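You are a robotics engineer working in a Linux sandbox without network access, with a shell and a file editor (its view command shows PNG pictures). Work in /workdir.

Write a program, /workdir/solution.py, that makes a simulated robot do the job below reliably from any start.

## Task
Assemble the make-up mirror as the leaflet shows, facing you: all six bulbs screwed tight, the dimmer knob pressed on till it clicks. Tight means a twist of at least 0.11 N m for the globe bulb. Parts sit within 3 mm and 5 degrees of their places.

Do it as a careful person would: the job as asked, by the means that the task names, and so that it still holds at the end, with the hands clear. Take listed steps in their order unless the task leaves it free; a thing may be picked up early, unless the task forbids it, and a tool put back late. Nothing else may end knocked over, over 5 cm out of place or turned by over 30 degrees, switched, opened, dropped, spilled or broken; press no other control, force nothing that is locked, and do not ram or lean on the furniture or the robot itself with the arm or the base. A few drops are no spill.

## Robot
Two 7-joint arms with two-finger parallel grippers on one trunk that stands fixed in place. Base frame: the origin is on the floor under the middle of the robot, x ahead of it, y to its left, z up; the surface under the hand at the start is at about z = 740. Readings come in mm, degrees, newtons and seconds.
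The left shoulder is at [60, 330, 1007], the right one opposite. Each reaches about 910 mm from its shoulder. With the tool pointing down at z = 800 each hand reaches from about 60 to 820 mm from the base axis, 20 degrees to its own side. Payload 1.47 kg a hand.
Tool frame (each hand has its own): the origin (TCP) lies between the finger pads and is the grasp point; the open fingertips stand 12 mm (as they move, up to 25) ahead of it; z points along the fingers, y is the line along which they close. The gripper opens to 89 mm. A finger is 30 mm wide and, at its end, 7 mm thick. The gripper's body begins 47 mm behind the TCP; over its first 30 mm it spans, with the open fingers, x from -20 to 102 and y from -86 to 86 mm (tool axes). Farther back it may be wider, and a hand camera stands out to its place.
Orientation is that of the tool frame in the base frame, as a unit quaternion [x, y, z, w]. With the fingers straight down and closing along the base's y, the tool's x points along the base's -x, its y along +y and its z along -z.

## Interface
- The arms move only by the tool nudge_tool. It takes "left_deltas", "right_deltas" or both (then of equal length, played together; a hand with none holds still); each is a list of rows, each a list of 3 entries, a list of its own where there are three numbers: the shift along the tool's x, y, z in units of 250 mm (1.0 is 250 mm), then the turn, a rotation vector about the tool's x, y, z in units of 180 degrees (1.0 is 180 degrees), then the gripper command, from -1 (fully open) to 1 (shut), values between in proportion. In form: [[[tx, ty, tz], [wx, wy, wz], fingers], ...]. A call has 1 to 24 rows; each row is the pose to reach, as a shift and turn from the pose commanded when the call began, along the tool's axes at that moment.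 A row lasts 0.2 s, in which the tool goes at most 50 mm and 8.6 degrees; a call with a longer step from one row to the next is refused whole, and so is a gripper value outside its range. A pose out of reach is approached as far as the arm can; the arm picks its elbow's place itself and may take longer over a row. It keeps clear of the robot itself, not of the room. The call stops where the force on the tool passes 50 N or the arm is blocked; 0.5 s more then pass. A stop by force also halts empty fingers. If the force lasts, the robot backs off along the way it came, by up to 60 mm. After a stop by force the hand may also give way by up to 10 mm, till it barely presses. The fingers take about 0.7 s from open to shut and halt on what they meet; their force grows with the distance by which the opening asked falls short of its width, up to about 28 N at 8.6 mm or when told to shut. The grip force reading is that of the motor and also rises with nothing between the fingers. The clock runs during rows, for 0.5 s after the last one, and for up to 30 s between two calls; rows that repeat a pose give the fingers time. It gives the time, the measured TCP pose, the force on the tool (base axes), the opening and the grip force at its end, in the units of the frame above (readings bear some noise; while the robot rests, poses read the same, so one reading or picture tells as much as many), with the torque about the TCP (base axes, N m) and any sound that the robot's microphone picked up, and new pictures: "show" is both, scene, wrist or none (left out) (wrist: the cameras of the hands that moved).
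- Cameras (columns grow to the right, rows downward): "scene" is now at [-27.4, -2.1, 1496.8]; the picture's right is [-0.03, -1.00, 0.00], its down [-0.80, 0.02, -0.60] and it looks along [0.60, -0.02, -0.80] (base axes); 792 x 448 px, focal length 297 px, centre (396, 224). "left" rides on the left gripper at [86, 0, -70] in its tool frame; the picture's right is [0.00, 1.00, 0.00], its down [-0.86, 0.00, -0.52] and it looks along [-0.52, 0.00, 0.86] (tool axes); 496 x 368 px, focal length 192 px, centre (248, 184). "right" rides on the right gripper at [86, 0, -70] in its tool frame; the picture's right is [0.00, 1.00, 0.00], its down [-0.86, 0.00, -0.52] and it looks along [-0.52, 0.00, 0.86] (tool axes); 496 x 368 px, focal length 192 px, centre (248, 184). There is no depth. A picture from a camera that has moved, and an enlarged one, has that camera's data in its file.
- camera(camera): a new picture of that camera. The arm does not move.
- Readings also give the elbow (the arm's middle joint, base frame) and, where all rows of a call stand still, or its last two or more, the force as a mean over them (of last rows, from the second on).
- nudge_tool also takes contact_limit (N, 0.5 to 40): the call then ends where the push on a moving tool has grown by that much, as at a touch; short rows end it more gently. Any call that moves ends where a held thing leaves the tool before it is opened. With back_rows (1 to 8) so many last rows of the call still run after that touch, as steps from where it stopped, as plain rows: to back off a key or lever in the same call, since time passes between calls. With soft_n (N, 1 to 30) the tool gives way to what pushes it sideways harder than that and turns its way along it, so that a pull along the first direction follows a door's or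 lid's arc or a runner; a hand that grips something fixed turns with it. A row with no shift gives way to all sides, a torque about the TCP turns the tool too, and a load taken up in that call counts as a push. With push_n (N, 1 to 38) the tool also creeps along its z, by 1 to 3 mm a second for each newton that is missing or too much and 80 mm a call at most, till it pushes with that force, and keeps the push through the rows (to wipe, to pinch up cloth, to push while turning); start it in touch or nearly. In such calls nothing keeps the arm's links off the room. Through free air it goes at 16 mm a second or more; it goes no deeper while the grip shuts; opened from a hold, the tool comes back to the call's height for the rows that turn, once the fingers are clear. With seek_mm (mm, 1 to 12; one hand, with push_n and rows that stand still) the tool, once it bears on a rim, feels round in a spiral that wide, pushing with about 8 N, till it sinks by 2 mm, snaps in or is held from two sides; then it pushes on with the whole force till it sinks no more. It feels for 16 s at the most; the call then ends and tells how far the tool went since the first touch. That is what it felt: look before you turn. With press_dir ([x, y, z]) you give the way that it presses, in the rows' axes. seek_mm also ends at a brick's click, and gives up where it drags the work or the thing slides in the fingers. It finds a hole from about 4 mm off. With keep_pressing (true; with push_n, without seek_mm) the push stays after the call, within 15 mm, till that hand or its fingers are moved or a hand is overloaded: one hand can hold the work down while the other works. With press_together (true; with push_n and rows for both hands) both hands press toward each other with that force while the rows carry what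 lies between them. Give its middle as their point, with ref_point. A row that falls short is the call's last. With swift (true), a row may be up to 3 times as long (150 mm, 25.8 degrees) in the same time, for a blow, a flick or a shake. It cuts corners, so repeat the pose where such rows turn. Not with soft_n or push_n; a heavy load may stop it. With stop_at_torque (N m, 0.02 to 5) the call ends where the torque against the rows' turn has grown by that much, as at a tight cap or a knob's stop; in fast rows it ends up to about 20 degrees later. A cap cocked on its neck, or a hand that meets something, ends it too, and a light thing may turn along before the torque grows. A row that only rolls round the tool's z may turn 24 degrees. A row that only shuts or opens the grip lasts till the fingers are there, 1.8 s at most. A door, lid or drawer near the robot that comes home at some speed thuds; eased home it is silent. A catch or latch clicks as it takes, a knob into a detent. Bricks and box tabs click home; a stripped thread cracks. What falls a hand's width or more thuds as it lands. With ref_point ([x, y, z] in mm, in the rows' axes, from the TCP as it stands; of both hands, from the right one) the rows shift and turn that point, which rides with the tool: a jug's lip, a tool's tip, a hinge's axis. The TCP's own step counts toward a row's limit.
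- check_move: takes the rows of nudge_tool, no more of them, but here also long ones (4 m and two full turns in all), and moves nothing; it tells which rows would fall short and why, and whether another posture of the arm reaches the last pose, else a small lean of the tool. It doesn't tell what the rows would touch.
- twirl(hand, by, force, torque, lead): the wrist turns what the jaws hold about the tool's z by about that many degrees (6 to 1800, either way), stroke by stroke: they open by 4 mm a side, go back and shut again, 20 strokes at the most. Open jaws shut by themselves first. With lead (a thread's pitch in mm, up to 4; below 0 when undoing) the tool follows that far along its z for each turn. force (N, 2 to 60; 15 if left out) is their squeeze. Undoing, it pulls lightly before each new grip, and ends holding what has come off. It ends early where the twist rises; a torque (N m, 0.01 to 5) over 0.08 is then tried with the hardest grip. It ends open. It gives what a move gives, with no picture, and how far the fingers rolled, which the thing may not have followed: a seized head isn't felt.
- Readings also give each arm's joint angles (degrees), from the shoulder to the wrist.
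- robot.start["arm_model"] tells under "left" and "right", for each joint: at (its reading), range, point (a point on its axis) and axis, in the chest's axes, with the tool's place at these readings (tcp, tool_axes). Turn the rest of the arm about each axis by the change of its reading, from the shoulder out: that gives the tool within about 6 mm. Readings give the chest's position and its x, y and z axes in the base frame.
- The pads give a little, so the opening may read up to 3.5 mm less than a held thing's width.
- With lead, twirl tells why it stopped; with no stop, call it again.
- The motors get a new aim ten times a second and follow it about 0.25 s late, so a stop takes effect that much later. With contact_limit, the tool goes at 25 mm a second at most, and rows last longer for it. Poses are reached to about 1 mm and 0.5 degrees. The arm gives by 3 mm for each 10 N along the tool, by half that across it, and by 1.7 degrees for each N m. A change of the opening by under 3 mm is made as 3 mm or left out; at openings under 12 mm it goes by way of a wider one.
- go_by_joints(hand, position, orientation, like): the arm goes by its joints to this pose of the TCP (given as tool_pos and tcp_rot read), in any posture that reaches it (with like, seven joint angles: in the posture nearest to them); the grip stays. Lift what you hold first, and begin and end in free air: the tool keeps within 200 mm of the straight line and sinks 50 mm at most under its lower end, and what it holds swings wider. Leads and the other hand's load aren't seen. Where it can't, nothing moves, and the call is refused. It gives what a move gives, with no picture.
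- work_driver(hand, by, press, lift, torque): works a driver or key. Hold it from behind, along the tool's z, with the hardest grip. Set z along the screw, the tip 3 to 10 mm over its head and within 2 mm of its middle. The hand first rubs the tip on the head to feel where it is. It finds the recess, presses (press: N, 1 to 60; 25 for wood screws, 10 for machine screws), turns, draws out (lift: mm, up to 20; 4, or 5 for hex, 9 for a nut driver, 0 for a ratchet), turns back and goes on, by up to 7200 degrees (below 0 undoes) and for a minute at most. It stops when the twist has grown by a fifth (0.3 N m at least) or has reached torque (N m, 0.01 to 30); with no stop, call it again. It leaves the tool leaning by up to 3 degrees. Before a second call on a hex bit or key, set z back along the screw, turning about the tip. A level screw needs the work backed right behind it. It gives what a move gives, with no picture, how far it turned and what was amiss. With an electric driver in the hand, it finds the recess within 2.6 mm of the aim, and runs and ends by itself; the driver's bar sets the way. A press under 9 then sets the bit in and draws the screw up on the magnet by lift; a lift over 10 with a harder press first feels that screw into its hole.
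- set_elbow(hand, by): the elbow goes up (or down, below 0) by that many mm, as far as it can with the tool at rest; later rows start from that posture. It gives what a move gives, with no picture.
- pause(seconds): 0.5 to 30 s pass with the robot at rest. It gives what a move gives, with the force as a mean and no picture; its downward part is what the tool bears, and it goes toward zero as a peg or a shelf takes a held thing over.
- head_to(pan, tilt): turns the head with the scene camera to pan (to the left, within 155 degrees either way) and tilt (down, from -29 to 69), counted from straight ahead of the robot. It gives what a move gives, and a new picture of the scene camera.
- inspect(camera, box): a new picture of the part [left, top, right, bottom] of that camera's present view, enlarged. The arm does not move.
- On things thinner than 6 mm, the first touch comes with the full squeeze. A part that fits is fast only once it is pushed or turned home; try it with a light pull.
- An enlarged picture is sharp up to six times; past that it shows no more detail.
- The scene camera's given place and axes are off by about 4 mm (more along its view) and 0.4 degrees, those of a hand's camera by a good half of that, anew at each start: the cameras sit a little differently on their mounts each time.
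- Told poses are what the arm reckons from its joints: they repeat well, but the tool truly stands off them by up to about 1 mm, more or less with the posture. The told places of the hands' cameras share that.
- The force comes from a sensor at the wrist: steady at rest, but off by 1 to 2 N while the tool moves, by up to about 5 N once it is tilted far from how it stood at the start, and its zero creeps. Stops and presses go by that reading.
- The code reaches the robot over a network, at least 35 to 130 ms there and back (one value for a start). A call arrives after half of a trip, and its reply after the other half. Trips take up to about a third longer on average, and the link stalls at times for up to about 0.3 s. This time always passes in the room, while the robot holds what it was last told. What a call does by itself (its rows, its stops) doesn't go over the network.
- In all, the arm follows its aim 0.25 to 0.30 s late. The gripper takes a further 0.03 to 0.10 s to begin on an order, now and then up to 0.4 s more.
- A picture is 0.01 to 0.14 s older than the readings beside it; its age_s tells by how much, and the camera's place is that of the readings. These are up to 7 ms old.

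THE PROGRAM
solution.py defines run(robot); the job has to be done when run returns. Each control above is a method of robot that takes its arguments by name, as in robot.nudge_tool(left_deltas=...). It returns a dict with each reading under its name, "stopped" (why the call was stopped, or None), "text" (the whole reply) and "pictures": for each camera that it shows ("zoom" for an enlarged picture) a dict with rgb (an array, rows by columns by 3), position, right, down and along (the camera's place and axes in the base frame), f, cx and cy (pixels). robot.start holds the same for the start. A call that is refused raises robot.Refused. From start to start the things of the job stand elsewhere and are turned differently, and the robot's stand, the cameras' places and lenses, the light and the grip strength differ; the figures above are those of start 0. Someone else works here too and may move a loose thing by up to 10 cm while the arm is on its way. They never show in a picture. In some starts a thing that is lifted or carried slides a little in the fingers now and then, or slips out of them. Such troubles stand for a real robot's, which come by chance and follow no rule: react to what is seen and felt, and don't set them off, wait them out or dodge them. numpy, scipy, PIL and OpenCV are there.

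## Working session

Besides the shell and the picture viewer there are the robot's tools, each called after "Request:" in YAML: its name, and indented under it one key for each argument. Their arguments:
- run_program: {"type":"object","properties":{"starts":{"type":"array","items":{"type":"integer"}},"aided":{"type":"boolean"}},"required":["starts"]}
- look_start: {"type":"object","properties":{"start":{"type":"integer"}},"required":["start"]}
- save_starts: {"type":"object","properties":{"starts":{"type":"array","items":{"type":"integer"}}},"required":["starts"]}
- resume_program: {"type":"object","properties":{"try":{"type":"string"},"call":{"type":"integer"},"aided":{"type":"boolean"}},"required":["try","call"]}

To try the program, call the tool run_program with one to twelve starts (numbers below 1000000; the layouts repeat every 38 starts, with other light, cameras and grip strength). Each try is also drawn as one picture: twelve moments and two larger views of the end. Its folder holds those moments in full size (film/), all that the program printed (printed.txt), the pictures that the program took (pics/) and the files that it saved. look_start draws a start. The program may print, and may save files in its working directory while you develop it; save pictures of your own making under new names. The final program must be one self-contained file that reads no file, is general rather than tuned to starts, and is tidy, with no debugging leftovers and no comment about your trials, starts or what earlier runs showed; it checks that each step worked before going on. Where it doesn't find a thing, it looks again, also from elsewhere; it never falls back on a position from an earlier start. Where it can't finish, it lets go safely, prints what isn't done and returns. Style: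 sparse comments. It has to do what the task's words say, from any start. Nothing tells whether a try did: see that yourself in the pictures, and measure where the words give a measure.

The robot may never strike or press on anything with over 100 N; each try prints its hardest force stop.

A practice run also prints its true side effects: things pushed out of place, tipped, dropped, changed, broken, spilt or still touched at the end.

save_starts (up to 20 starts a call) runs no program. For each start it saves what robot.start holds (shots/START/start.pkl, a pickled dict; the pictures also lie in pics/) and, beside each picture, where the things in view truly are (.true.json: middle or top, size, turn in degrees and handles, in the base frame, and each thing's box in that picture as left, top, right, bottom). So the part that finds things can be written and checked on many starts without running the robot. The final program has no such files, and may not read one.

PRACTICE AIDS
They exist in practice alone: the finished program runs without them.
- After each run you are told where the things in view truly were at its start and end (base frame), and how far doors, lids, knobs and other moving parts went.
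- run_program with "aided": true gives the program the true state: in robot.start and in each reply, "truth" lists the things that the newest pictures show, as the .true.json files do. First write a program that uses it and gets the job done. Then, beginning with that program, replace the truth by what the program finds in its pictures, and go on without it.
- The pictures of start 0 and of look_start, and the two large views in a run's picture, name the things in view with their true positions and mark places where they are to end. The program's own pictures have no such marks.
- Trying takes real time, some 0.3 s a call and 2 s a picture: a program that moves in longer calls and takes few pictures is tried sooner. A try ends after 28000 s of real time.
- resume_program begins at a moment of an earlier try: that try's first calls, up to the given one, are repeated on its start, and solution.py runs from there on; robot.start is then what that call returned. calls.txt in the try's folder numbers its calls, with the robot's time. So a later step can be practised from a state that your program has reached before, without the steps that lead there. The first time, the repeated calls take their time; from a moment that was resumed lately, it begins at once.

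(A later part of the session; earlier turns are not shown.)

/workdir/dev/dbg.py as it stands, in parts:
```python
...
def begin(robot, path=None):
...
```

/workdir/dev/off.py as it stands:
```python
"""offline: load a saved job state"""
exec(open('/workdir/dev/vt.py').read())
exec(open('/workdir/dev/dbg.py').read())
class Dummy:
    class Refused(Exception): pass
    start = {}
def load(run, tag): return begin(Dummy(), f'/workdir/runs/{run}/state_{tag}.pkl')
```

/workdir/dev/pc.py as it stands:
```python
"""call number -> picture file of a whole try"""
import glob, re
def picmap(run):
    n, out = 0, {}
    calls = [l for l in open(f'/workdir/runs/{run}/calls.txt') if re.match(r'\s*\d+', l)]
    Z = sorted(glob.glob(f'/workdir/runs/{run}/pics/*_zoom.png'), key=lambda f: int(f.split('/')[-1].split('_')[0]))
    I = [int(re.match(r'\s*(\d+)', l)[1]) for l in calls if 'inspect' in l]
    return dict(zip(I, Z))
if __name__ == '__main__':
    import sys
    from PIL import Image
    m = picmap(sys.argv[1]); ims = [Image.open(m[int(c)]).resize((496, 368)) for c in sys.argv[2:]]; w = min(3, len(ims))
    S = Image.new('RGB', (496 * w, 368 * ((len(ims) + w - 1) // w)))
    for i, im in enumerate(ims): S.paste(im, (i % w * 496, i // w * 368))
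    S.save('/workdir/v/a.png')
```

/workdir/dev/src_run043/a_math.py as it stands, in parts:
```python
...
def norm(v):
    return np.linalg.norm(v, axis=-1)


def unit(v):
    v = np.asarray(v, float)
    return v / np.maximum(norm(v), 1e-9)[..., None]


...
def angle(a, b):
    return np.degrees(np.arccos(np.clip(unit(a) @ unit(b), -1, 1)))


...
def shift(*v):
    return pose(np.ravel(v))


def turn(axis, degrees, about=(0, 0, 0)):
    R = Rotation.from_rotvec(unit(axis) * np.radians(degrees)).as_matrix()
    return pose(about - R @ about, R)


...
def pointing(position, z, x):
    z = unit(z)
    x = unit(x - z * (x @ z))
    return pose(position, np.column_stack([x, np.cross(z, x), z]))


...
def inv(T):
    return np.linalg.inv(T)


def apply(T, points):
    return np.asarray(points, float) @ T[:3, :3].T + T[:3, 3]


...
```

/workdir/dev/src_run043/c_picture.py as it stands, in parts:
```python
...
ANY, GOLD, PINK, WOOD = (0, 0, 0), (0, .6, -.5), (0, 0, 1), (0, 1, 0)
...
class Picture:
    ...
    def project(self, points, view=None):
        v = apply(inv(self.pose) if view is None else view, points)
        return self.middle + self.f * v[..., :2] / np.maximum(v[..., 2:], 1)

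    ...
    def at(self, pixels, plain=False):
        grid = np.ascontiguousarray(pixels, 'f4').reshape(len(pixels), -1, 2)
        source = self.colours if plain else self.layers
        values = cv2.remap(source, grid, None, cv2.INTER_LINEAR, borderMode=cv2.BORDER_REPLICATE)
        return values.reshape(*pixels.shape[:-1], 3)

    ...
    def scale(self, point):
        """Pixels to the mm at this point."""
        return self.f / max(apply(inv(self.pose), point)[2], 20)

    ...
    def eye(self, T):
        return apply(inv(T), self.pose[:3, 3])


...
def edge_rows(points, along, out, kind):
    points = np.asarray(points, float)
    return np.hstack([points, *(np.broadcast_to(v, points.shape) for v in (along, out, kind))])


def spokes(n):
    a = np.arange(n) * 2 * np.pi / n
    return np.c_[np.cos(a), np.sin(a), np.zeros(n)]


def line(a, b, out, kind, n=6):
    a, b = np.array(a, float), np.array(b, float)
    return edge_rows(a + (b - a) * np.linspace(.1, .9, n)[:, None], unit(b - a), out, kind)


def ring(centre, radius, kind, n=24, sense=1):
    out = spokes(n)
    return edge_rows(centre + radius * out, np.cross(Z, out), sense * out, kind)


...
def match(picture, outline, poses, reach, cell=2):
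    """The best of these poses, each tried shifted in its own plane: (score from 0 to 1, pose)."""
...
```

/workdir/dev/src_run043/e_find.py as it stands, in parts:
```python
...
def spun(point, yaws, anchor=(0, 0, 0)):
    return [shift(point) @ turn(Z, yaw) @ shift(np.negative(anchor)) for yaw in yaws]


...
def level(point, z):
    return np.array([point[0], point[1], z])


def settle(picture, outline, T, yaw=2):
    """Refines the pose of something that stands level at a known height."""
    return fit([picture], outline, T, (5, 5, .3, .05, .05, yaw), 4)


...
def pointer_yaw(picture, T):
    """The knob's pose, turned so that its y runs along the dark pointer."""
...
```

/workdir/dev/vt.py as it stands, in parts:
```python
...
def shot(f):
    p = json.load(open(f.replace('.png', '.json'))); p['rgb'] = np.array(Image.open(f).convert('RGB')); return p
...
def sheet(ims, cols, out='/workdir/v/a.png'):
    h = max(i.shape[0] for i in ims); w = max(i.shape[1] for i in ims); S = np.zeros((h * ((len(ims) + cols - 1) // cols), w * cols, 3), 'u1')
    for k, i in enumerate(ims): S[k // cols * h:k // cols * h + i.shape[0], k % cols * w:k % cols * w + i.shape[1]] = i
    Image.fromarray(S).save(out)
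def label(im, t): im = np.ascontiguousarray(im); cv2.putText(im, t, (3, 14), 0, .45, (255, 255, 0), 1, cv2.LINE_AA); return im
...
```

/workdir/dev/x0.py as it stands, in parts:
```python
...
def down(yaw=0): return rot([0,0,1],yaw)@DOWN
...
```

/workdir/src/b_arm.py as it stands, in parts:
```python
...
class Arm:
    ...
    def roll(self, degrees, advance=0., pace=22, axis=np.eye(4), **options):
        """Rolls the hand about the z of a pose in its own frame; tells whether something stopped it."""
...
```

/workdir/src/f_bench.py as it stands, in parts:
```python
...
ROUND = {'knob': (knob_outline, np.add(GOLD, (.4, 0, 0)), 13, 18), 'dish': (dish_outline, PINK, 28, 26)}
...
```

```bash
cd /workdir && for r in 456 459 466; do echo == $r; grep "SHOT\|ATTITUDE\|grasps\|^!!\|Cramped" runs/047_start$r/log.txt | cut -c1-260; done; tail -30 runs/047_start466/log.txt | cut -c1-200
```

```text
== 456
grasps 1320
SHOT knob 0 115 116 {'name': 'dimmer knob', 'centre': [356.0, -262.0, 753.0], 'size': [26.0, 26.0, 18.0], 'yaw': 30.0, 'tilt': 90, 'foot_top_z': [735.0, 771.0]} [-0.51 0.86 0.00]
SHOT knob 0 118 119 {'name': 'dimmer knob', 'centre': [356.0, -262.0, 753.0], 'size': [26.0, 26.0, 18.0], 'yaw': 30.0, 'tilt': 90, 'foot_top_z': [735.0, 771.0]} [-0.51 0.86 0.00]
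SHOT knob 0 121 122 {'name': 'dimmer knob', 'centre': [356.0, -262.0, 753.0], 'size': [26.0, 26.0, 18.0], 'yaw': 30.0, 'tilt': 90, 'foot_top_z': [735.0, 771.0]} [-0.51 0.86 0.00]
grasps 48
SHOT knob 1 150 151 {'name': 'dimmer knob', 'centre': [355.0, -265.0, 749.0], 'size': [26.0, 26.0, 18.0], 'yaw': 88.0, 'tilt': 180, 'foot_top_z': [740.0, 758.0]} [-0.00 0.00 -1.00]
SHOT knob 1 153 154 {'name': 'dimmer knob', 'centre': [355.0, -265.0, 749.0], 'size': [26.0, 26.0, 18.0], 'yaw': 88.0, 'tilt': 180, 'foot_top_z': [740.0, 758.0]} [-0.00 0.00 -1.00]
SHOT knob 1 156 157 {'name': 'dimmer knob', 'centre': [355.0, -265.0, 749.0], 'size': [26.0, 26.0, 18.0], 'yaw': 88.0, 'tilt': 180, 'foot_top_z': [740.0, 758.0]} [-0.00 0.00 -1.00]
grasps 396
SHOT knob 2 182 183 {'name': 'dimmer knob', 'centre': [354.0, -262.0, 753.0], 'size': [26.0, 26.0, 18.0], 'yaw': 29.0, 'tilt': 85, 'foot_top_z': [735.0, 770.0]} [0.50 -0.86 0.09]
SHOT knob 2 185 186 {'name': 'dimmer knob', 'centre': [354.0, -262.0, 753.0], 'size': [26.0, 26.0, 18.0], 'yaw': 29.0, 'tilt': 85, 'foot_top_z': [735.0, 770.0]} [0.50 -0.86 0.09]
SHOT knob 2 188 189 {'name': 'dimmer knob', 'centre': [354.0, -262.0, 753.0], 'size': [26.0, 26.0, 18.0], 'yaw': 29.0, 'tilt': 85, 'foot_top_z': [735.0, 770.0]} [0.50 -0.86 0.09]
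grasps 37
SHOT knob 3 215 216 {'name': 'dimmer knob', 'centre': [356.0, -265.0, 749.0], 'size': [26.0, 26.0, 18.0], 'yaw': -28.0, 'tilt': 0, 'foot_top_z': [740.0, 758.0]} [0.00 0.00 1.00]
SHOT knob 3 218 219 {'name': 'dimmer knob', 'centre': [356.0, -265.0, 749.0], 'size': [26.0, 26.0, 18.0], 'yaw': -28.0, 'tilt': 0, 'foot_top_z': [740.0, 758.0]} [0.00 0.00 1.00]
SHOT knob 3 221 222 {'name': 'dimmer knob', 'centre': [356.0, -265.0, 749.0], 'size': [26.0, 26.0, 18.0], 'yaw': -28.0, 'tilt': 0, 'foot_top_z': [740.0, 758.0]} [0.00 0.00 1.00]
grasps 1800
ATTITUDE OFF {'name': 'ring dish', 'centre': [449.0, 527.0, 753.0], 'size': [56.0, 56.0, 26.0], 'yaw': -58.0, 'tilt': 0, 'foot_top_z': [740.0, 766.0]}
SHOT dish 0 251 252 {'name': 'ring dish', 'centre': [449.0, 527.0, 753.0], 'size': [56.0, 56.0, 26.0], 'yaw': -58.0, 'tilt': 0, 'foot_top_z': [740.0, 766.0]} [0.00 0.00 1.00]
SHOT dish 0 254 255 {'name': 'ring dish', 'centre': [449.0, 527.0, 753.0], 'size': [56.0, 56.0, 26.0], 'yaw': -58.0, 'tilt': 0, 'foot_top_z': [740.0, 766.0]} [0.00 0.00 1.00]
SHOT dish 0 257 258 {'name': 'ring dish', 'centre': [449.0, 527.0, 753.0], 'size': [56.0, 56.0, 26.0], 'yaw': -58.0, 'tilt': 0, 'foot_top_z': [740.0, 766.0]} [0.00 0.00 1.00]
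grasps 1680
ATTITUDE OFF {'name': 'ring dish', 'centre': [488.0, 458.0, 753.0], 'size': [56.0, 56.0, 26.0], 'yaw': -32.0, 'tilt': 0, 'foot_top_z': [740.0, 766.0]}
SHOT dish 1 286 287 {'name': 'ring dish', 'centre': [488.0, 458.0, 753.0], 'size': [56.0, 56.0, 26.0], 'yaw': -32.0, 'tilt': 0, 'foot_top_z': [740.0, 766.0]} [0.00 0.00 1.00]
SHOT dish 1 290 291 {'name': 'ring dish', 'centre': [488.0, 458.0, 753.0], 'size': [56.0, 56.0, 26.0], 'yaw': -32.0, 'tilt': 0, 'foot_top_z': [740.0, 766.0]} [0.00 0.00 1.00]
SHOT dish 1 293 294 {'name': 'ring dish', 'centre': [488.0, 458.0, 753.0], 'size': [56.0, 56.0, 26.0], 'yaw': -32.0, 'tilt': 0, 'foot_top_z': [740.0, 766.0]} [0.00 0.00 1.00]
grasps 1680
ATTITUDE OFF {'name': 'ring dish', 'centre': [492.0, 475.0, 753.0], 'size': [56.0, 56.0, 26.0], 'yaw': 34.0, 'tilt': 0, 'foot_top_z': [740.0, 766.0]}
SHOT dish 2 319 320 {'name': 'ring dish', 'centre': [492.0, 475.0, 753.0], 'size': [56.0, 56.0, 26.0], 'yaw': 34.0, 'tilt': 0, 'foot_top_z': [740.0, 766.0]} [0.00 0.00 1.00]
SHOT dish 2 322 323 {'name': 'ring dish', 'centre': [492.0, 475.0, 753.0], 'size': [56.0, 56.0, 26.0], 'yaw': 34.0, 'tilt': 0, 'foot_top_z': [740.0, 766.0]} [0.00 0.00 1.00]
SHOT dish 2 325 326 {'name': 'ring dish', 'centre': [492.0, 475.0, 753.0], 'size': [56.0, 56.0, 26.0], 'yaw': 34.0, 'tilt': 0, 'foot_top_z': [740.0, 766.0]} [0.00 0.00 1.00]
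grasps 1680
ATTITUDE OFF {'name': 'ring dish', 'centre': [492.0, 457.0, 753.0], 'size': [56.0, 56.0, 26.0], 'yaw': 65.0, 'tilt': 0, 'foot_top_z': [740.0, 766.0]}
SHOT dish 3 352 353 {'name': 'ring dish', 'centre': [492.0, 457.0, 753.0], 'size': [56.0, 56.0, 26.0], 'yaw': 65.0, 'tilt': 0, 'foot_top_z': [740.0, 766.0]} [0.00 0.00 1.00]
SHOT dish 3 355 356 {'name': 'ring dish', 'centre': [492.0, 457.0, 753.0], 'size': [56.0, 56.0, 26.0], 'yaw': 65.0, 'tilt': 0, 'foot_top_z': [740.0, 766.0]} [0.00 0.00 1.00]
SHOT dish 3 358 359 {'name': 'ring dish', 'centre': [492.0, 457.0, 753.0], 'size': [56.0, 56.0, 26.0], 'yaw': 65.0, 'tilt': 0, 'foot_top_z': [740.0, 766.0]} [0.00 0.00 1.00]
== 459
!! stand_bulb: a bulb is hemmed in
grasps 1320
SHOT knob 0 102 103 {'name': 'dimmer knob', 'centre': [311.0, -536.0, 753.0], 'size': [26.0, 26.0, 18.0], 'yaw': 120.0, 'tilt': 90, 'foot_top_z': [737.0, 768.0]} [0.87 0.50 0.00]
SHOT knob 0 105 106 {'name': 'dimmer knob', 'centre': [311.0, -536.0, 753.0], 'size': [26.0, 26.0, 18.0], 'yaw': 120.0, 'tilt': 90, 'foot_top_z': [737.0, 768.0]} [0.87 0.50 0.00]
SHOT knob 0 108 109 {'name': 'dimmer knob', 'centre': [311.0, -536.0, 753.0], 'size': [26.0, 26.0, 18.0], 'yaw': 120.0, 'tilt': 90, 'foot_top_z': [737.0, 768.0]} [0.87 0.50 0.00]
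grasps 48
SHOT knob 1 138 139 {'name': 'dimmer knob', 'centre': [311.0, -537.0, 749.0], 'size': [26.0, 26.0, 18.0], 'yaw': -132.0, 'tilt': 180, 'foot_top_z': [740.0, 758.0]} [0.00 0.00 -1.00]
SHOT knob 1 141 142 {'name': 'dimmer knob', 'centre': [311.0, -537.0, 749.0], 'size': [26.0, 26.0, 18.0], 'yaw': -132.0, 'tilt': 180, 'foot_top_z': [740.0, 758.0]} [0.00 0.00 -1.00]
SHOT knob 1 144 145 {'name': 'dimmer knob', 'centre': [311.0, -537.0, 749.0], 'size': [26.0, 26.0, 18.0], 'yaw': -132.0, 'tilt': 180, 'foot_top_z': [740.0, 758.0]} [0.00 0.00 -1.00]
grasps 396
SHOT knob 2 179 180 {'name': 'dimmer knob', 'centre': [311.0, -536.0, 753.0], 'size': [26.0, 26.0, 18.0], 'yaw': 148.0, 'tilt': 90, 'foot_top_z': [735.0, 771.0]} [-0.50 -0.86 0.00]
SHOT knob 2 182 183 {'name': 'dimmer knob', 'centre': [311.0, -536.0, 753.0], 'size': [26.0, 26.0, 18.0], 'yaw': 148.0, 'tilt': 90, 'foot_top_z': [735.0, 771.0]} [-0.50 -0.86 0.00]
SHOT knob 2 185 186 {'name': 'dimmer knob', 'centre': [311.0, -536.0, 753.0], 'size': [26.0, 26.0, 18.0], 'yaw': 148.0, 'tilt': 90, 'foot_top_z': [735.0, 771.0]} [-0.50 -0.86 0.00]
grasps 48
!! take: the right arm finds no way there
grasps 48
!! take: the right arm finds no way there
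                       for c, P, (cost, G, then) in zip(costs, poses, grasps)], width=width)
    raise Cramped(f'the {self.side} arm finds no way there')
<run_path>.Cramped: the right arm finds no way there
    i = self.take(arm, name, [g[:3] for g in grasps], size, lambda picture, T: (1, T))
                       for c, P, (cost, G, then) in zip(costs, poses, grasps)], width=width)
    raise Cramped(f'the {self.side} arm finds no way there')
<run_path>.Cramped: the right arm finds no way there
== 466
grasps 1320
SHOT knob 0 94 95 {'name': 'dimmer knob', 'centre': [273.0, -455.0, 753.0], 'size': [26.0, 26.0, 18.0], 'yaw': 150.0, 'tilt': 90, 'foot_top_z': [735.0, 771.0]} [0.50 0.87 0.00]
SHOT knob 0 97 98 {'name': 'dimmer knob', 'centre': [273.0, -455.0, 753.0], 'size': [26.0, 26.0, 18.0], 'yaw': 150.0, 'tilt': 90, 'foot_top_z': [735.0, 771.0]} [0.50 0.87 0.00]
SHOT knob 0 100 101 {'name': 'dimmer knob', 'centre': [273.0, -455.0, 753.0], 'size': [26.0, 26.0, 18.0], 'yaw': 150.0, 'tilt': 90, 'foot_top_z': [735.0, 771.0]} [0.50 0.87 0.00]
grasps 48
!! take: the right arm finds no way there
grasps 48
!! take: the right arm finds no way there
                       for c, P, (cost, G, then) in zip(costs, poses, grasps)], width=width)
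    raise Cramped(f'the {self.side} arm finds no way there')
<run_path>.Cramped: the right arm finds no way there
    i = self.take(arm, name, [g[:3] for g in grasps], size, lambda picture, T: (1, T))
                       for c, P, (cost, G, then) in zip(costs, poses, grasps)], width=width)
    raise Cramped(f'the {self.side} arm finds no way there')
<run_path>.Cramped: the right arm finds no way there

                       for c, P, (cost, G, then) in zip(costs, poses, grasps)], width=width)
  File "solution.py", line 490, in reach
    index, way = self.plan(options, skip, width)
                 ~~~~~~~~~^^^^^^^^^^^^^^^^^^^^^^
  File "solution.py", line 485, in plan
    raise Cramped(f'the {self.side} arm finds no way there')
<run_path>.Cramped: the right arm finds no way there

During handling of the above exception, another exception occurred:

Traceback (most recent call last):
  File "solution.py", line 2598, in run
    job.stand_bulbs(lambda: job.in_the_way(name)); arm.other.park(); tip(job, arm, name, toward, None)
                                                                     ~~~^^^^^^^^^^^^^^^^^^^^^^^^^^^^^^
  File "solution.py", line 2565, in tip
    i = self.take(arm, name, [g[:3] for g in grasps], size, lambda picture, T: (1, T))
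  File "solution.py", line 2468, in g
    try: r = f(self, *a, **k)
             ~^^^^^^^^^^^^^^^
  File "solution.py", line 1516, in take
    index = arm.reach([(c + cost, [P @ shift(0, 0, -70), P] + [S @ G for S in then or [shift(0, 0, 55) @ T]])
  File "solution.py", line 490, in reach
    index, way = self.plan(options, skip, width)
                 ~~~~~~~~~^^^^^^^^^^^^^^^^^^^^^^
  File "solution.py", line 485, in plan
    raise Cramped(f'the {self.side} arm finds no way there')
<run_path>.Cramped: the right arm finds no way there
```

```bash
cd /workdir && cat > dev/t42.py <<'E'
exec(open('/workdir/dev/off.py').read())
import builtins, sys
exec(open('/workdir/dev/pc.py').read().split("if __name__")[0])
print = builtins.print
run = sys.argv[1]; pm = picmap(run); D = pickle.load(open(f'/workdir/runs/{run}/data.pkl', 'rb'))
ims = [label(cv2.getRectSubPix(cv2.resize(shot(pm[d[3]])['rgb'], (496, 368)), (260, 260), (248, 184)), f'{d[0]} {d[1]} {d[3]}') for d in D]
sheet(ims, 6)
E
python3 dev/t42.py 047_start456
```

```text
(no output)
```

View /workdir/v/a.png

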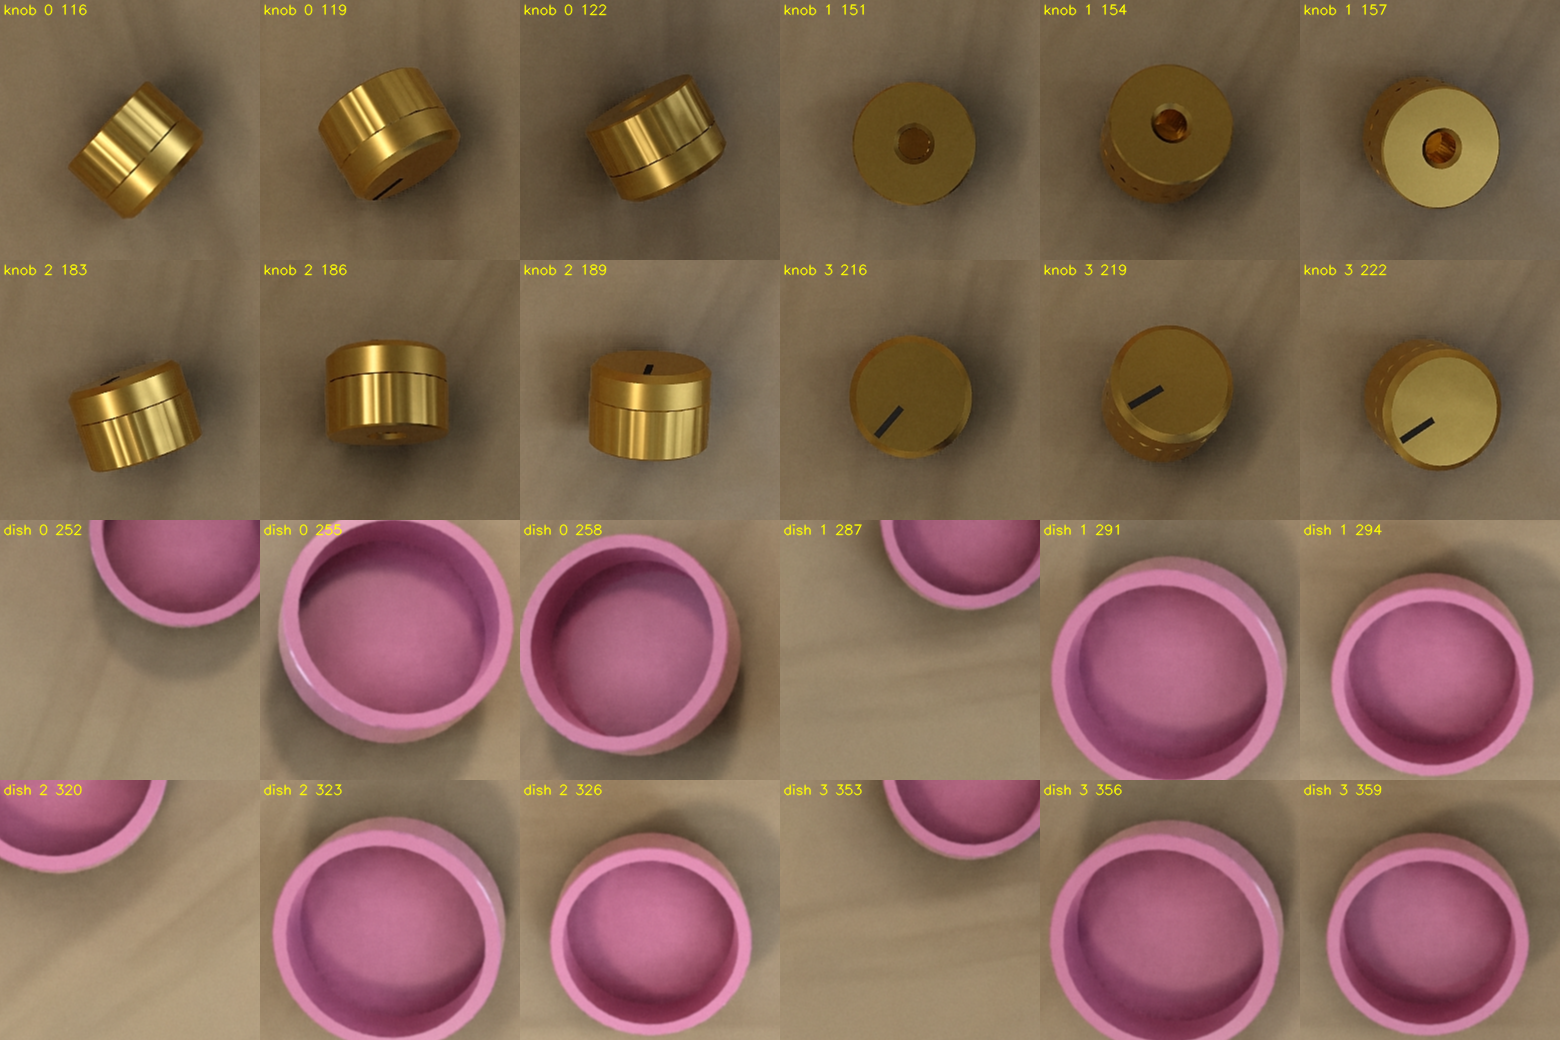

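```bash
cd /workdir && grep -n "inspect" runs/047_start456/calls.txt | awk '{print $1}' | cut -d: -f2 | tr '\n' ' '; python3 - <<'E'
exec(open('/workdir/dev/pc.py').read().split("if __name__")[0])
print(sorted(picmap('047_start456')))
E
sed -n '/grasps 1800/,/ATTITUDE/p' runs/047_start456/log.txt | cut -c1-160; python3 dev/pc.py 047_start456 $(sed -n '/grasps 1800/,/ATTITUDE/p' runs/047_start456/log.txt | grep -o '^#[0-9]*' | tr -d '#' | python3 -c "
import sys; L=[int(x) for x in sys.stdin]; print(*[c for c in range(L[0],L[-1]) if c not in L])")
```

```text
14 15 16 17 18 19 21 23 25 36 38 40 45 46 47 48 49 50 51 52 56 57 58 63 68 70 77 79 90 92 93 94 96 101 109 115 116 118 119 121 122 127 128 129 130 132 137 144 150 151 153 154 156 157 161 162 163 164 166 171 176 182 183 185 186 188 189 194 195 196 197 199 204 209 215 216 218 219 221 222 226 227 228 229 231 232 233 235 240 245 251 252 254 255 257 258 263 264 265 266 268 273 277 286 287 290 291 293 294 297 298 299 300 302 307 311 319 320 322 323 325 326 329 330 331 332 334 339 343 352 353 355 356 358 359 364 365 366 367 [14, 15, 16, 17, 18, 19, 21, 23, 25, 36, 38, 40, 45, 46, 47, 48, 49, 50, 51, 52, 56, 57, 58, 63, 68, 70, 77, 79, 90, 92, 93, 94, 96, 101, 109, 115, 116, 118, 119, 121, 122, 127, 128, 129, 130, 132, 137, 144, 150, 151, 153, 154, 156, 157, 161, 162, 163, 164, 166, 171, 176, 182, 183, 185, 186, 188, 189, 194, 195, 196, 197, 199, 204, 209, 215, 216, 218, 219, 221, 222, 226, 227, 228, 229, 231, 232, 233, 235, 240, 245, 251, 252, 254, 255, 257, 258, 263, 264, 265, 266, 268, 273, 277, 286, 287, 290, 291, 293, 294, 297, 298, 299, 300, 302, 307, 311, 319, 320, 322, 323, 325, 326, 329, 330, 331, 332, 334, 339, 343, 352, 353, 355, 356, 358, 359, 364, 365, 366, 367]
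grasps 1800
>> take left dish
#234 t=265.8 nudg11 L  p=[597.8 354.8 842.6] F=[-0.3 -0.1 0.0] T=[0.00 -0.06 0.00] op=66.8 q=[-11 33 1 92 19 72 41] 
#236 t=266.8 nudg1 L  p=[588.7 341.7 806.9] F=[-0.6 0.0 -0.1] T=[-0.01 -0.09 0.02] op=66.8 q=[-10 34 1 97 20 66 40] 
#237 t=269.0 nudg8 L contact_limit=5 p=[583.0 328.8 778.6] F=[-0.4 -0.1 0.2] T=[0.01 -0.07 0.00] op=66.8 q=[-9 36 2 99 21 62 40] 
#238 t=270.6 nudg1 L  p=[583.1 329.0 778.9] F=[-0.4 0.1 0.4] T=[0.01 -0.09 0.02] op=55.6 q=[-9 36 2 99 21 62 40] 
   grasp [2.6 -0.7 5.6] axis [-0.42 0.00 -0.91] tool [-0.21 -0.37 -0.91]
#239 t=272.2 nudg5 L  p=[583.6 329.8 833.7] F=[-0.4 -0.1 -0.2] T=[0.03 -0.09 0.01] op=55.6 q=[-9 31 2 98 20 69 42] 
#241 t=274.5 go_b L like=[-7 29 -9 90 22 66 57] off=0 p=[642.0 420.1 896.5] F=[-0.6 -0.2 -0.1] T=[0.03 -0.09 0.00] op=55.6 q=[-6 29 -10 91 22 65 58] 
#242 t=275.9 go_b L like=[7 24 -16 107 -7 64 87] off=1 p=[542.3 434.6 840.0] F=[-0.9 -0.2 0.1] T=[0.01 -0.14 -0.03] op=55.6 q=[8 24 -16 107 -7 63 87] 
#243 t=278.1 go_b L like=[21 20 -22 123 -36 62 117] off=2 p=[476.2 462.9 830.4] F=[-0.7 -0.8 0.2] T=[0.02 -0.12 -0.10] op=55.6 q=[22 20 -24 123 -36 62 117] 
#244 t=279.5 go_b L like=[34 15 -28 139 -65 61 147] off=1 p=[446.7 469.8 833.1] F=[-0.8 -0.9 0.2] T=[0.00 -0.08 -0.12] op=55.6 q=[33 15 -27 139 -65 61 147] 
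#246 t=280.8 nudg3 L  p=[447.2 469.3 778.8] F=[-0.8 -1.1 0.2] T=[-0.02 -0.07 -0.13] op=55.6 q=[31 26 -26 136 -66 55 154] 
#247 t=282.6 nudg6 L contact_limit=2.5 p=[447.2 469.1 770.0] F=[-0.8 -1.0 0.3] T=[-0.03 -0.07 -0.11] op=55.6 q=[31 27 -26 136 -66 54 155] 
#248 t=283.6 nudg1 L  p=[447.2 469.1 769.9] F=[-1.0 -1.0 0.7] T=[-0.03 -0.08 -0.13] op=66.8 q=[31 27 -26 136 -66 54 155] 
#249 t=284.8 nudg3 L  p=[447.4 412.6 802.6] F=[-1.3 -0.9 0.9] T=[-0.05 -0.09 -0.17] op=66.8 q=[36 22 -21 135 -59 63 151] 
#250 t=286.8 nudg6 L  p=[460.5 453.6 913.7] F=[-0.9 -0.6 0.2] T=[0.05 -0.13 -0.09] op=88.8 q=[24 2 -27 126 -31 67 126] 
ATTITUDE OFF {'name': 'ring dish', 'centre': [449.0, 527.0, 753.0], 'size': [56.0, 56.0, 26.0], 'yaw': -58.0, 'tilt': 0, 'foot_top_z': [740.0, 766.0]}
```

View /workdir/v/a.png

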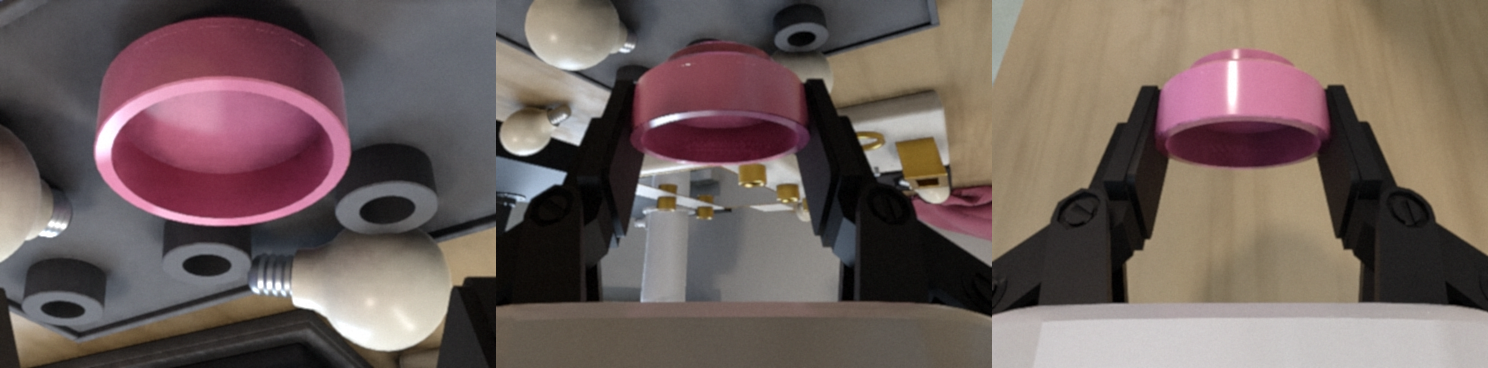

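```bash
cd /workdir && cat > dev/n1.py <<'E'
def turned(eye, profile, kind, n=36):
    """The outline of a convex turned thing, given by its corners (radius, height) from the top down."""
    out, corners = spokes(n), np.array([(0, profile[0][1]), *profile, (0, profile[-1][1])], float)
    points, along = corners[:, None, :1] * out + corners[:, None, 1:] * Z, np.cross(Z, out)
    normals = unit(np.cross(np.diff(points, axis=0), along))
    facing = ((eye - points[1:]) * normals).sum(-1) > 0
    rims = edge_rows(points[1:-1].reshape(-1, 3), np.tile(along, (len(profile), 1)), (normals[1:] + normals[:-1]).reshape(-1, 3), kind)
    sides = [line(points[i, k], points[i + 1, k], normals[i, k], kind, int(1 + norm(corners[i] - corners[i + 1]) / 3))
             for i, k in np.argwhere(facing != np.roll(facing, 1, 1))]
    return np.vstack([rims[(facing[1:] != facing[:-1]).ravel()], *sides])

PROFILES = {'knob': (GOLD, ((11.6, 0), (13, -2.2), (13, -18))), 'dish': (PINK, ((28, 0), (28, -17), (19, -26)))}

def resting(name, lean):
    radius, height = ROUND[name][2:]
    return shift(0, 0, radius if lean == 90 else height / 2) @ turn(Y, lean) @ shift(0, 0, height / 2)

def resting_outline(name, lean):
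    S, (kind, profile) = resting(name, lean), PROFILES[name]
    def outline(eye):
        rows = turned(apply(inv(S), eye), profile, kind)
        return np.hstack([apply(S, rows[:, :3]), rows[:, 3:6] @ S[:3, :3].T, rows[:, 6:9] @ S[:3, :3].T, rows[:, 9:]])
    return outline

def darkness(picture, T, points, across):
    """how much darker a thin line is than both its sides"""
    light = picture.at(picture.project(apply(T, points[:, None] + np.linspace(-1, 1, 9)[:, None] * across)))[..., 0].mean(0)
    return min(light[0], light[-1]) - light.min()

def attitudes(picture, name, point):
    radius = ROUND[name][2]; out = []
    cell = min(2, 3 / picture.scale(point))
    for lean, yaws in ((0, (0,)), (180, (0,)), (90, range(0, 360, 12))):
        outline = resting_outline(name, lean)
        score, L = match(picture, outline, spun(point, yaws), .8 * radius, cell)
        for L in (L, L @ turn(Z, 180))[:1 + (lean == 90)]:
            share, L = settle(picture, outline, L, 6)
            T = L @ resting(name, lean)
            out.append((share, match(picture, outline, [L], 0, cell)[0], T))
    return out
E
cat > dev/ad.py <<'E'
"""data set of knob/dish close-ups: (run, call, name, picture, true pose)"""
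exec(open('/workdir/dev/off.py').read())
import builtins, sys
exec(open('/workdir/dev/pc.py').read().split("if __name__")[0])
print = builtins.print
def tumbled(pattern='047_*', which=3):
    out = []
    for f in sorted(glob.glob(f'/workdir/runs/{pattern}/data.pkl')):
        run = f.split('/')[-2]; pm = picmap(run); j = load(run, 'ready')
        for d in pickle.load(open(f, 'rb')):
            P = Picture(s := shot(pm[d[which]]), getattr(j, d[6]).camera); P.rgb = s['rgb']
            out.append((run, d[which], d[0], P, d[4]))
    run = '046_start424'; pm = picmap(run); j = load(run, 'c115')
    for c in (121, 136, 147, 162, 176):
        P = Picture(s := shot(pm[c - 3 + which]), j.right.camera); P.rgb = s['rgb']; up = np.array([.99, -.1, 0])
        out.append((run, c, 'knob', P, pointing(np.array([501, 13, 773]) + 9 * up, up, Z)))
    return out
def upright(pattern='04[136]_*', which=3):
    out = []
    for f in sorted(glob.glob(f'/workdir/runs/{pattern}/log.txt')):
        run = f.split('/')[-2]; L = open(f).read().split('\n'); j = None
        for i, l in enumerate(L):
            m = re.match(r'>> install_(knob|dish)', l)
            if not m or run == '046_start424' and i > 140: continue
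            k = next(k for k in range(i, len(L)) if L[k].startswith('>> look_round')); side = L[k].split()[2]
            n = next((n for n in range(k, min(len(L), k + 40)) if L[n].startswith('>> take')), None)
            e = n and next((e for q in L[k:n] if (e := re.match(rf'\s+{m[1]} at \[(.*?)\] err \[(.*?)\].*#(\d+)', q))), None)
            if not e: continue
            if j is None: j = begin(Dummy(), sorted(glob.glob(f'/workdir/runs/{run}/state_c*.pkl'))[0]); pm = picmap(run)
            last = max(int(q[1:].split()[0]) for q in L[:n] if q.startswith('#')); c = last + 1
            while c + 1 in pm: c += 1
            c = c if which == 3 else last + 1
            P = Picture(s := shot(pm[c]), getattr(j, side).camera); P.rgb = s['rgb']
            out.append((run, c, m[1], P, shift(np.array(e[1].split(), float) - np.array(e[2].split(), float) + ROUND[m[1]][3] / 2 * Z)))
    return out
E
cat > dev/t43.py <<'E'
exec(open('/workdir/dev/ad.py').read()); exec(open('/workdir/dev/n1.py').read())
rng = np.random.default_rng(0)
for run, c, name, P, T in tumbled() + upright():
    r, h = ROUND[name][2:]; mid = apply(T, -h / 2 * Z); lean = angle(T[:3, 2], Z)
    floor = mid[2] - (r if 45 < lean < 135 else h / 2); t = time.process_time()
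    A = attitudes(P, name, level(mid, floor) + rng.normal(0, 2, 3) * (1, 1, 0))
    extra = ''
    if name == 'knob':
        K = pointer_yaw(P, A[0][2]); extra = f"ptr {darkness(P, K, np.outer(np.linspace(4.5, 10, 12), Y), 2.2 * X):.2f}"
        for a in A[2:]:
            arc = ring(-7 * Z, 13, ANY, 48); arc = arc[arc[:, 6:9] @ unit(P.eye(a[2])) > .5, :3]
            extra += f" g {darkness(P, a[2], arc, 1. * Z):.2f}" if len(arc) else ' g -'
    else:
        extra = f"in {match(P, lambda e: ring(0 * Z, 24.2, ANY, 32), [A[0][2]], 0, 1)[0]:.2f} foot {match(P, lambda e: ring(-26 * Z, 19, ANY, 32), [A[1][2]], 0, 1)[0]:.2f}"
    print(run[-7:], c, name, f'{lean:3.0f}', *[f"{a[0]:.2f}/{a[1]:.2f}({angle(a[2][:3, 2], T[:3, 2]):.0f},{norm(apply(a[2], -h / 2 * Z) - mid):.1f})" for a in A], extra, f'{time.process_time() - t:.1f}s')
E
python3 dev/t43.py > v/t43.txt; grep knob v/t43.txt | head -75
```

```text
tart456 116 knob  90 0.25/0.35(90,4.9) 0.22/0.34(90,4.9) 0.98/0.91(1,0.2) 0.90/0.86(179,0.2) ptr 0.01 g 0.35 g 0.00 0.2s
tart456 119 knob  90 0.23/0.35(90,4.9) 0.23/0.37(90,4.7) 0.98/0.89(0,0.3) 0.78/0.81(179,0.5) ptr 0.10 g 0.17 g 0.00 0.3s
tart456 122 knob  90 0.15/0.29(90,4.2) 0.29/0.37(90,4.3) 0.96/0.87(1,0.4) 0.78/0.76(179,0.1) ptr 0.02 g 0.32 g 0.00 0.3s
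tart456 151 knob 180 0.94/0.94(180,1.4) 1.00/0.95(0,1.3) 0.25/0.34(90,4.5) 0.23/0.31(90,4.6) ptr 0.01 g 0.00 g 0.00 0.2s
tart456 154 knob 180 0.81/0.89(180,1.1) 0.92/0.90(0,1.4) 0.26/0.41(90,4.4) 0.26/0.34(90,4.6) ptr 0.08 g 0.00 g 0.00 0.3s
tart456 157 knob 180 0.94/0.84(180,0.9) 1.00/0.85(0,1.3) 0.36/0.40(90,4.5) 0.24/0.33(90,4.6) ptr 0.10 g 0.00 g 0.00 0.3s
tart456 183 knob  85 0.28/0.34(85,4.5) 0.25/0.34(95,4.6) 0.85/0.89(175,1.4) 0.69/0.85(5,1.3) ptr 0.04 g 0.00 g 0.28 0.2s
tart456 186 knob  85 0.21/0.36(85,4.3) 0.19/0.30(95,4.5) 0.60/0.61(5,1.5) 0.58/0.61(175,2.1) ptr 0.00 g 0.25 g 0.00 0.3s
tart456 189 knob  85 0.21/0.42(85,4.5) 0.29/0.40(95,4.8) 0.68/0.79(5,0.7) 0.66/0.72(175,1.4) ptr 0.16 g 0.00 g 0.00 0.3s
tart456 216 knob   0 1.00/0.95(0,1.1) 0.97/0.95(180,1.0) 0.31/0.35(90,4.8) 0.25/0.30(90,4.8) ptr 0.51 g 0.06 g 0.01 0.2s
tart456 219 knob   0 1.00/0.90(0,0.9) 0.96/0.90(180,1.5) 0.30/0.36(90,4.3) 0.36/0.38(90,4.4) ptr 0.61 g 0.00 g 0.01 0.3s
tart456 222 knob   0 1.00/0.93(0,0.9) 1.00/0.92(180,1.2) 0.26/0.39(90,5.6) 0.28/0.35(90,4.9) ptr 1.09 g 0.00 g 0.00 0.3s
tart459 103 knob  90 0.31/0.40(90,4.1) 0.31/0.41(90,4.1) 0.98/0.94(0,1.5) 0.85/0.88(180,1.5) ptr 0.26 g 0.24 g 0.00 0.2s
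tart459 106 knob  90 0.17/0.35(90,5.7) 0.17/0.38(90,5.4) 1.00/0.87(0,1.9) 0.82/0.81(180,2.3) ptr 0.08 g 0.16 g 0.00 0.3s
tart459 109 knob  90 0.19/0.40(90,5.0) 0.23/0.43(90,6.0) 1.00/0.92(1,1.6) 0.80/0.85(180,2.1) ptr 0.07 g 0.14 g 0.00 0.3s
tart459 139 knob 180 1.00/0.95(180,0.8) 1.00/0.95(0,0.8) 0.27/0.31(90,4.3) 0.17/0.27(90,4.1) ptr 0.01 g 0.00 g 0.00 0.2s
tart459 142 knob 180 0.92/0.89(180,0.6) 0.98/0.90(0,1.2) 0.28/0.42(90,4.7) 0.22/0.34(90,4.8) ptr 0.08 g 0.00 g 0.01 0.3s
tart459 145 knob 180 0.81/0.79(180,1.6) 0.98/0.83(0,0.9) 0.32/0.38(90,5.3) 0.24/0.32(90,4.8) ptr 0.10 g 0.00 g 0.00 0.3s
tart459 180 knob  90 0.25/0.38(90,5.1) 0.22/0.38(90,5.2) 0.98/0.95(2,0.8) 0.88/0.88(178,0.7) ptr 0.26 g 0.27 g 0.00 0.2s
tart459 183 knob  90 0.21/0.38(90,5.8) 0.19/0.37(90,4.1) 0.94/0.93(3,0.7) 0.80/0.85(178,0.3) ptr 0.25 g 0.29 g 0.00 0.3s
tart459 186 knob  90 0.23/0.38(90,4.5) 0.12/0.29(90,4.9) 0.96/0.88(2,0.5) 0.78/0.80(178,0.2) ptr 0.13 g 0.27 g 0.01 0.3s
tart466 95 knob  90 0.19/0.38(90,4.8) 0.25/0.32(90,4.5) 0.96/0.92(0,0.1) 0.88/0.87(180,0.1) ptr 0.10 g 0.23 g 0.00 0.2s
tart466 98 knob  90 0.19/0.32(90,5.6) 0.21/0.40(90,4.1) 0.94/0.90(0,0.2) 0.80/0.82(180,0.5) ptr 0.02 g 0.10 g 0.00 0.3s
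tart466 101 knob  90 0.31/0.34(90,4.7) 0.17/0.29(90,4.9) 0.92/0.83(0,0.5) 0.84/0.77(180,0.7) ptr 0.08 g 0.14 g 0.00 0.2s
tart424 121 knob  90 0.31/0.41(90,5.3) 0.31/0.40(90,5.3) 0.92/0.89(15,1.3) 0.85/0.84(165,1.3) ptr 0.00 g 0.29 g 0.00 0.2s
tart424 136 knob  90 0.28/0.40(90,5.3) 0.39/0.43(90,4.3) 0.94/0.89(15,1.1) 0.85/0.84(165,1.1) ptr 0.01 g 0.30 g 0.00 0.2s
tart424 147 knob  90 0.39/0.42(90,4.4) 0.39/0.42(90,4.4) 0.96/0.89(15,1.5) 0.88/0.85(164,1.4) ptr 0.00 g 0.26 g 0.00 0.2s
tart424 162 knob  90 0.39/0.43(90,4.3) 0.42/0.43(90,4.3) 0.94/0.89(15,1.1) 0.83/0.84(164,1.1) ptr 0.03 g 0.29 g 0.00 0.2s
tart424 176 knob  90 0.36/0.42(90,4.3) 0.39/0.42(90,4.3) 0.90/0.89(15,1.1) 0.85/0.84(165,1.0) ptr 0.00 g 0.28 g 0.01 0.2s
tart380 93 knob   0 0.89/0.98(0,0.6) 0.94/0.99(180,0.5) 0.25/0.36(90,5.4) 0.23/0.35(90,4.9) ptr 0.68 g 0.00 g 0.00 0.2s
tart382 75 knob   0 0.97/0.99(0,0.4) 0.94/0.99(180,0.2) 0.27/0.41(90,4.6) 0.17/0.39(90,4.8) ptr 0.85 g 0.00 g 0.00 0.2s
tart384 74 knob   0 0.67/0.98(0,0.8) 0.94/0.99(180,0.9) 0.23/0.40(90,4.6) 0.27/0.39(90,4.4) ptr 0.44 g 0.00 g 0.00 0.2s
tart385 76 knob   0 1.00/0.98(0,0.9) 0.94/0.99(180,0.9) 0.35/0.37(90,4.6) 0.29/0.35(90,4.7) ptr 0.91 g 0.00 g 0.00 0.2s
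tart388 72 knob   0 0.89/0.98(0,0.8) 1.00/0.99(180,0.6) 0.27/0.37(90,4.8) 0.23/0.38(90,4.6) ptr 1.00 g 0.00 g 0.00 0.2s
tart389 74 knob   0 1.00/0.99(0,0.8) 0.83/0.99(180,0.8) 0.31/0.39(90,4.8) 0.25/0.37(90,4.8) ptr 0.94 g 0.10 g 0.00 0.2s
tart392 107 knob   0 1.00/0.96(0,1.1) 1.00/0.97(180,1.0) 0.27/0.41(90,4.6) 0.33/0.41(90,4.5) ptr 0.55 g 0.00 g 0.00 0.2s
tart393 77 knob   0 0.94/0.98(0,0.8) 0.92/0.99(180,0.6) 0.25/0.40(90,5.1) 0.27/0.36(90,4.9) ptr 0.45 g 0.00 g 0.00 0.2s
tart394 73 knob   0 0.92/0.99(0,0.1) 0.97/0.99(180,0.1) 0.25/0.34(90,5.2) 0.25/0.37(90,4.7) ptr 0.86 g 0.00 g 0.00 0.2s
tart395 140 knob   0 0.92/0.99(0,0.4) 1.00/0.99(180,0.6) 0.25/0.37(90,4.3) 0.23/0.31(90,4.2) ptr 0.52 g 0.15 g 0.00 0.2s
tart397 75 knob   0 1.00/0.99(0,1.3) 0.94/0.99(180,1.4) 0.31/0.39(90,4.5) 0.27/0.38(90,4.4) ptr 0.48 g 0.00 g 0.00 0.2s
tart398 95 knob   0 0.94/0.96(0,1.3) 0.97/0.95(180,1.4) 0.35/0.34(90,8.6) 0.25/0.22(90,8.5) ptr 1.22 g 0.00 g 0.00 0.2s
tart393 77 knob   0 0.89/0.98(0,0.7) 0.92/0.99(180,0.5) 0.27/0.36(90,4.6) 0.17/0.33(90,4.3) ptr 0.43 g 0.00 g 0.00 0.2s
tart398 92 knob   0 0.89/0.95(0,1.2) 1.00/0.94(180,1.3) 0.33/0.36(90,8.5) 0.27/0.23(90,8.5) ptr 1.23 g 0.00 g 0.00 0.2s
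tart419 70 knob   0 1.00/0.99(0,1.0) 1.00/0.99(180,1.0) 0.29/0.39(90,4.3) 0.21/0.36(90,4.4) ptr 0.48 g 0.00 g 0.00 0.2s
tart421 85 knob   0 1.00/0.99(0,1.5) 1.00/0.99(180,1.4) 0.31/0.38(90,5.5) 0.23/0.38(90,5.6) ptr 0.78 g 0.00 g 0.00 0.2s
tart424 79 knob   0 0.86/0.98(0,0.2) 0.81/0.98(180,0.5) 0.25/0.37(90,4.6) 0.29/0.40(90,4.6) ptr 0.69 g 0.00 g 0.00 0.2s
tart425 72 knob   0 0.97/0.99(0,1.0) 0.97/0.99(180,0.8) 0.27/0.38(90,4.4) 0.17/0.37(90,4.5) ptr 0.58 g 0.00 g 0.00 0.2s
tart428 76 knob   0 0.97/0.98(0,1.1) 0.78/0.99(180,0.8) 0.25/0.35(90,4.2) 0.19/0.27(90,4.0) ptr 0.87 g 0.00 g 0.00 0.2s
tart429 110 knob   0 1.00/0.99(0,1.1) 0.94/0.99(180,0.8) 0.31/0.41(90,4.3) 0.27/0.33(90,4.6) ptr 0.58 g 0.00 g 0.00 0.2s
tart434 71 knob   0 0.94/0.99(0,0.3) 1.00/0.99(180,0.3) 0.27/0.40(90,4.4) 0.17/0.37(90,4.4) ptr 0.63 g 0.00 g 0.00 0.2s
tart437 74 knob   0 0.94/0.99(0,1.0) 0.92/0.99(180,1.1) 0.27/0.33(90,5.0) 0.27/0.33(90,4.6) ptr 0.91 g 0.00 g 0.00 0.2s
tart438 75 knob   0 0.94/0.99(0,0.6) 1.00/0.99(180,0.6) 0.27/0.41(90,4.7) 0.21/0.36(90,4.9) ptr 0.61 g 0.00 g 0.00 0.2s
tart439 113 knob   0 1.00/0.99(0,0.8) 0.97/0.99(180,0.9) 0.25/0.35(90,5.4) 0.29/0.35(90,5.3) ptr 0.87 g 0.00 g 0.00 0.2s
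```

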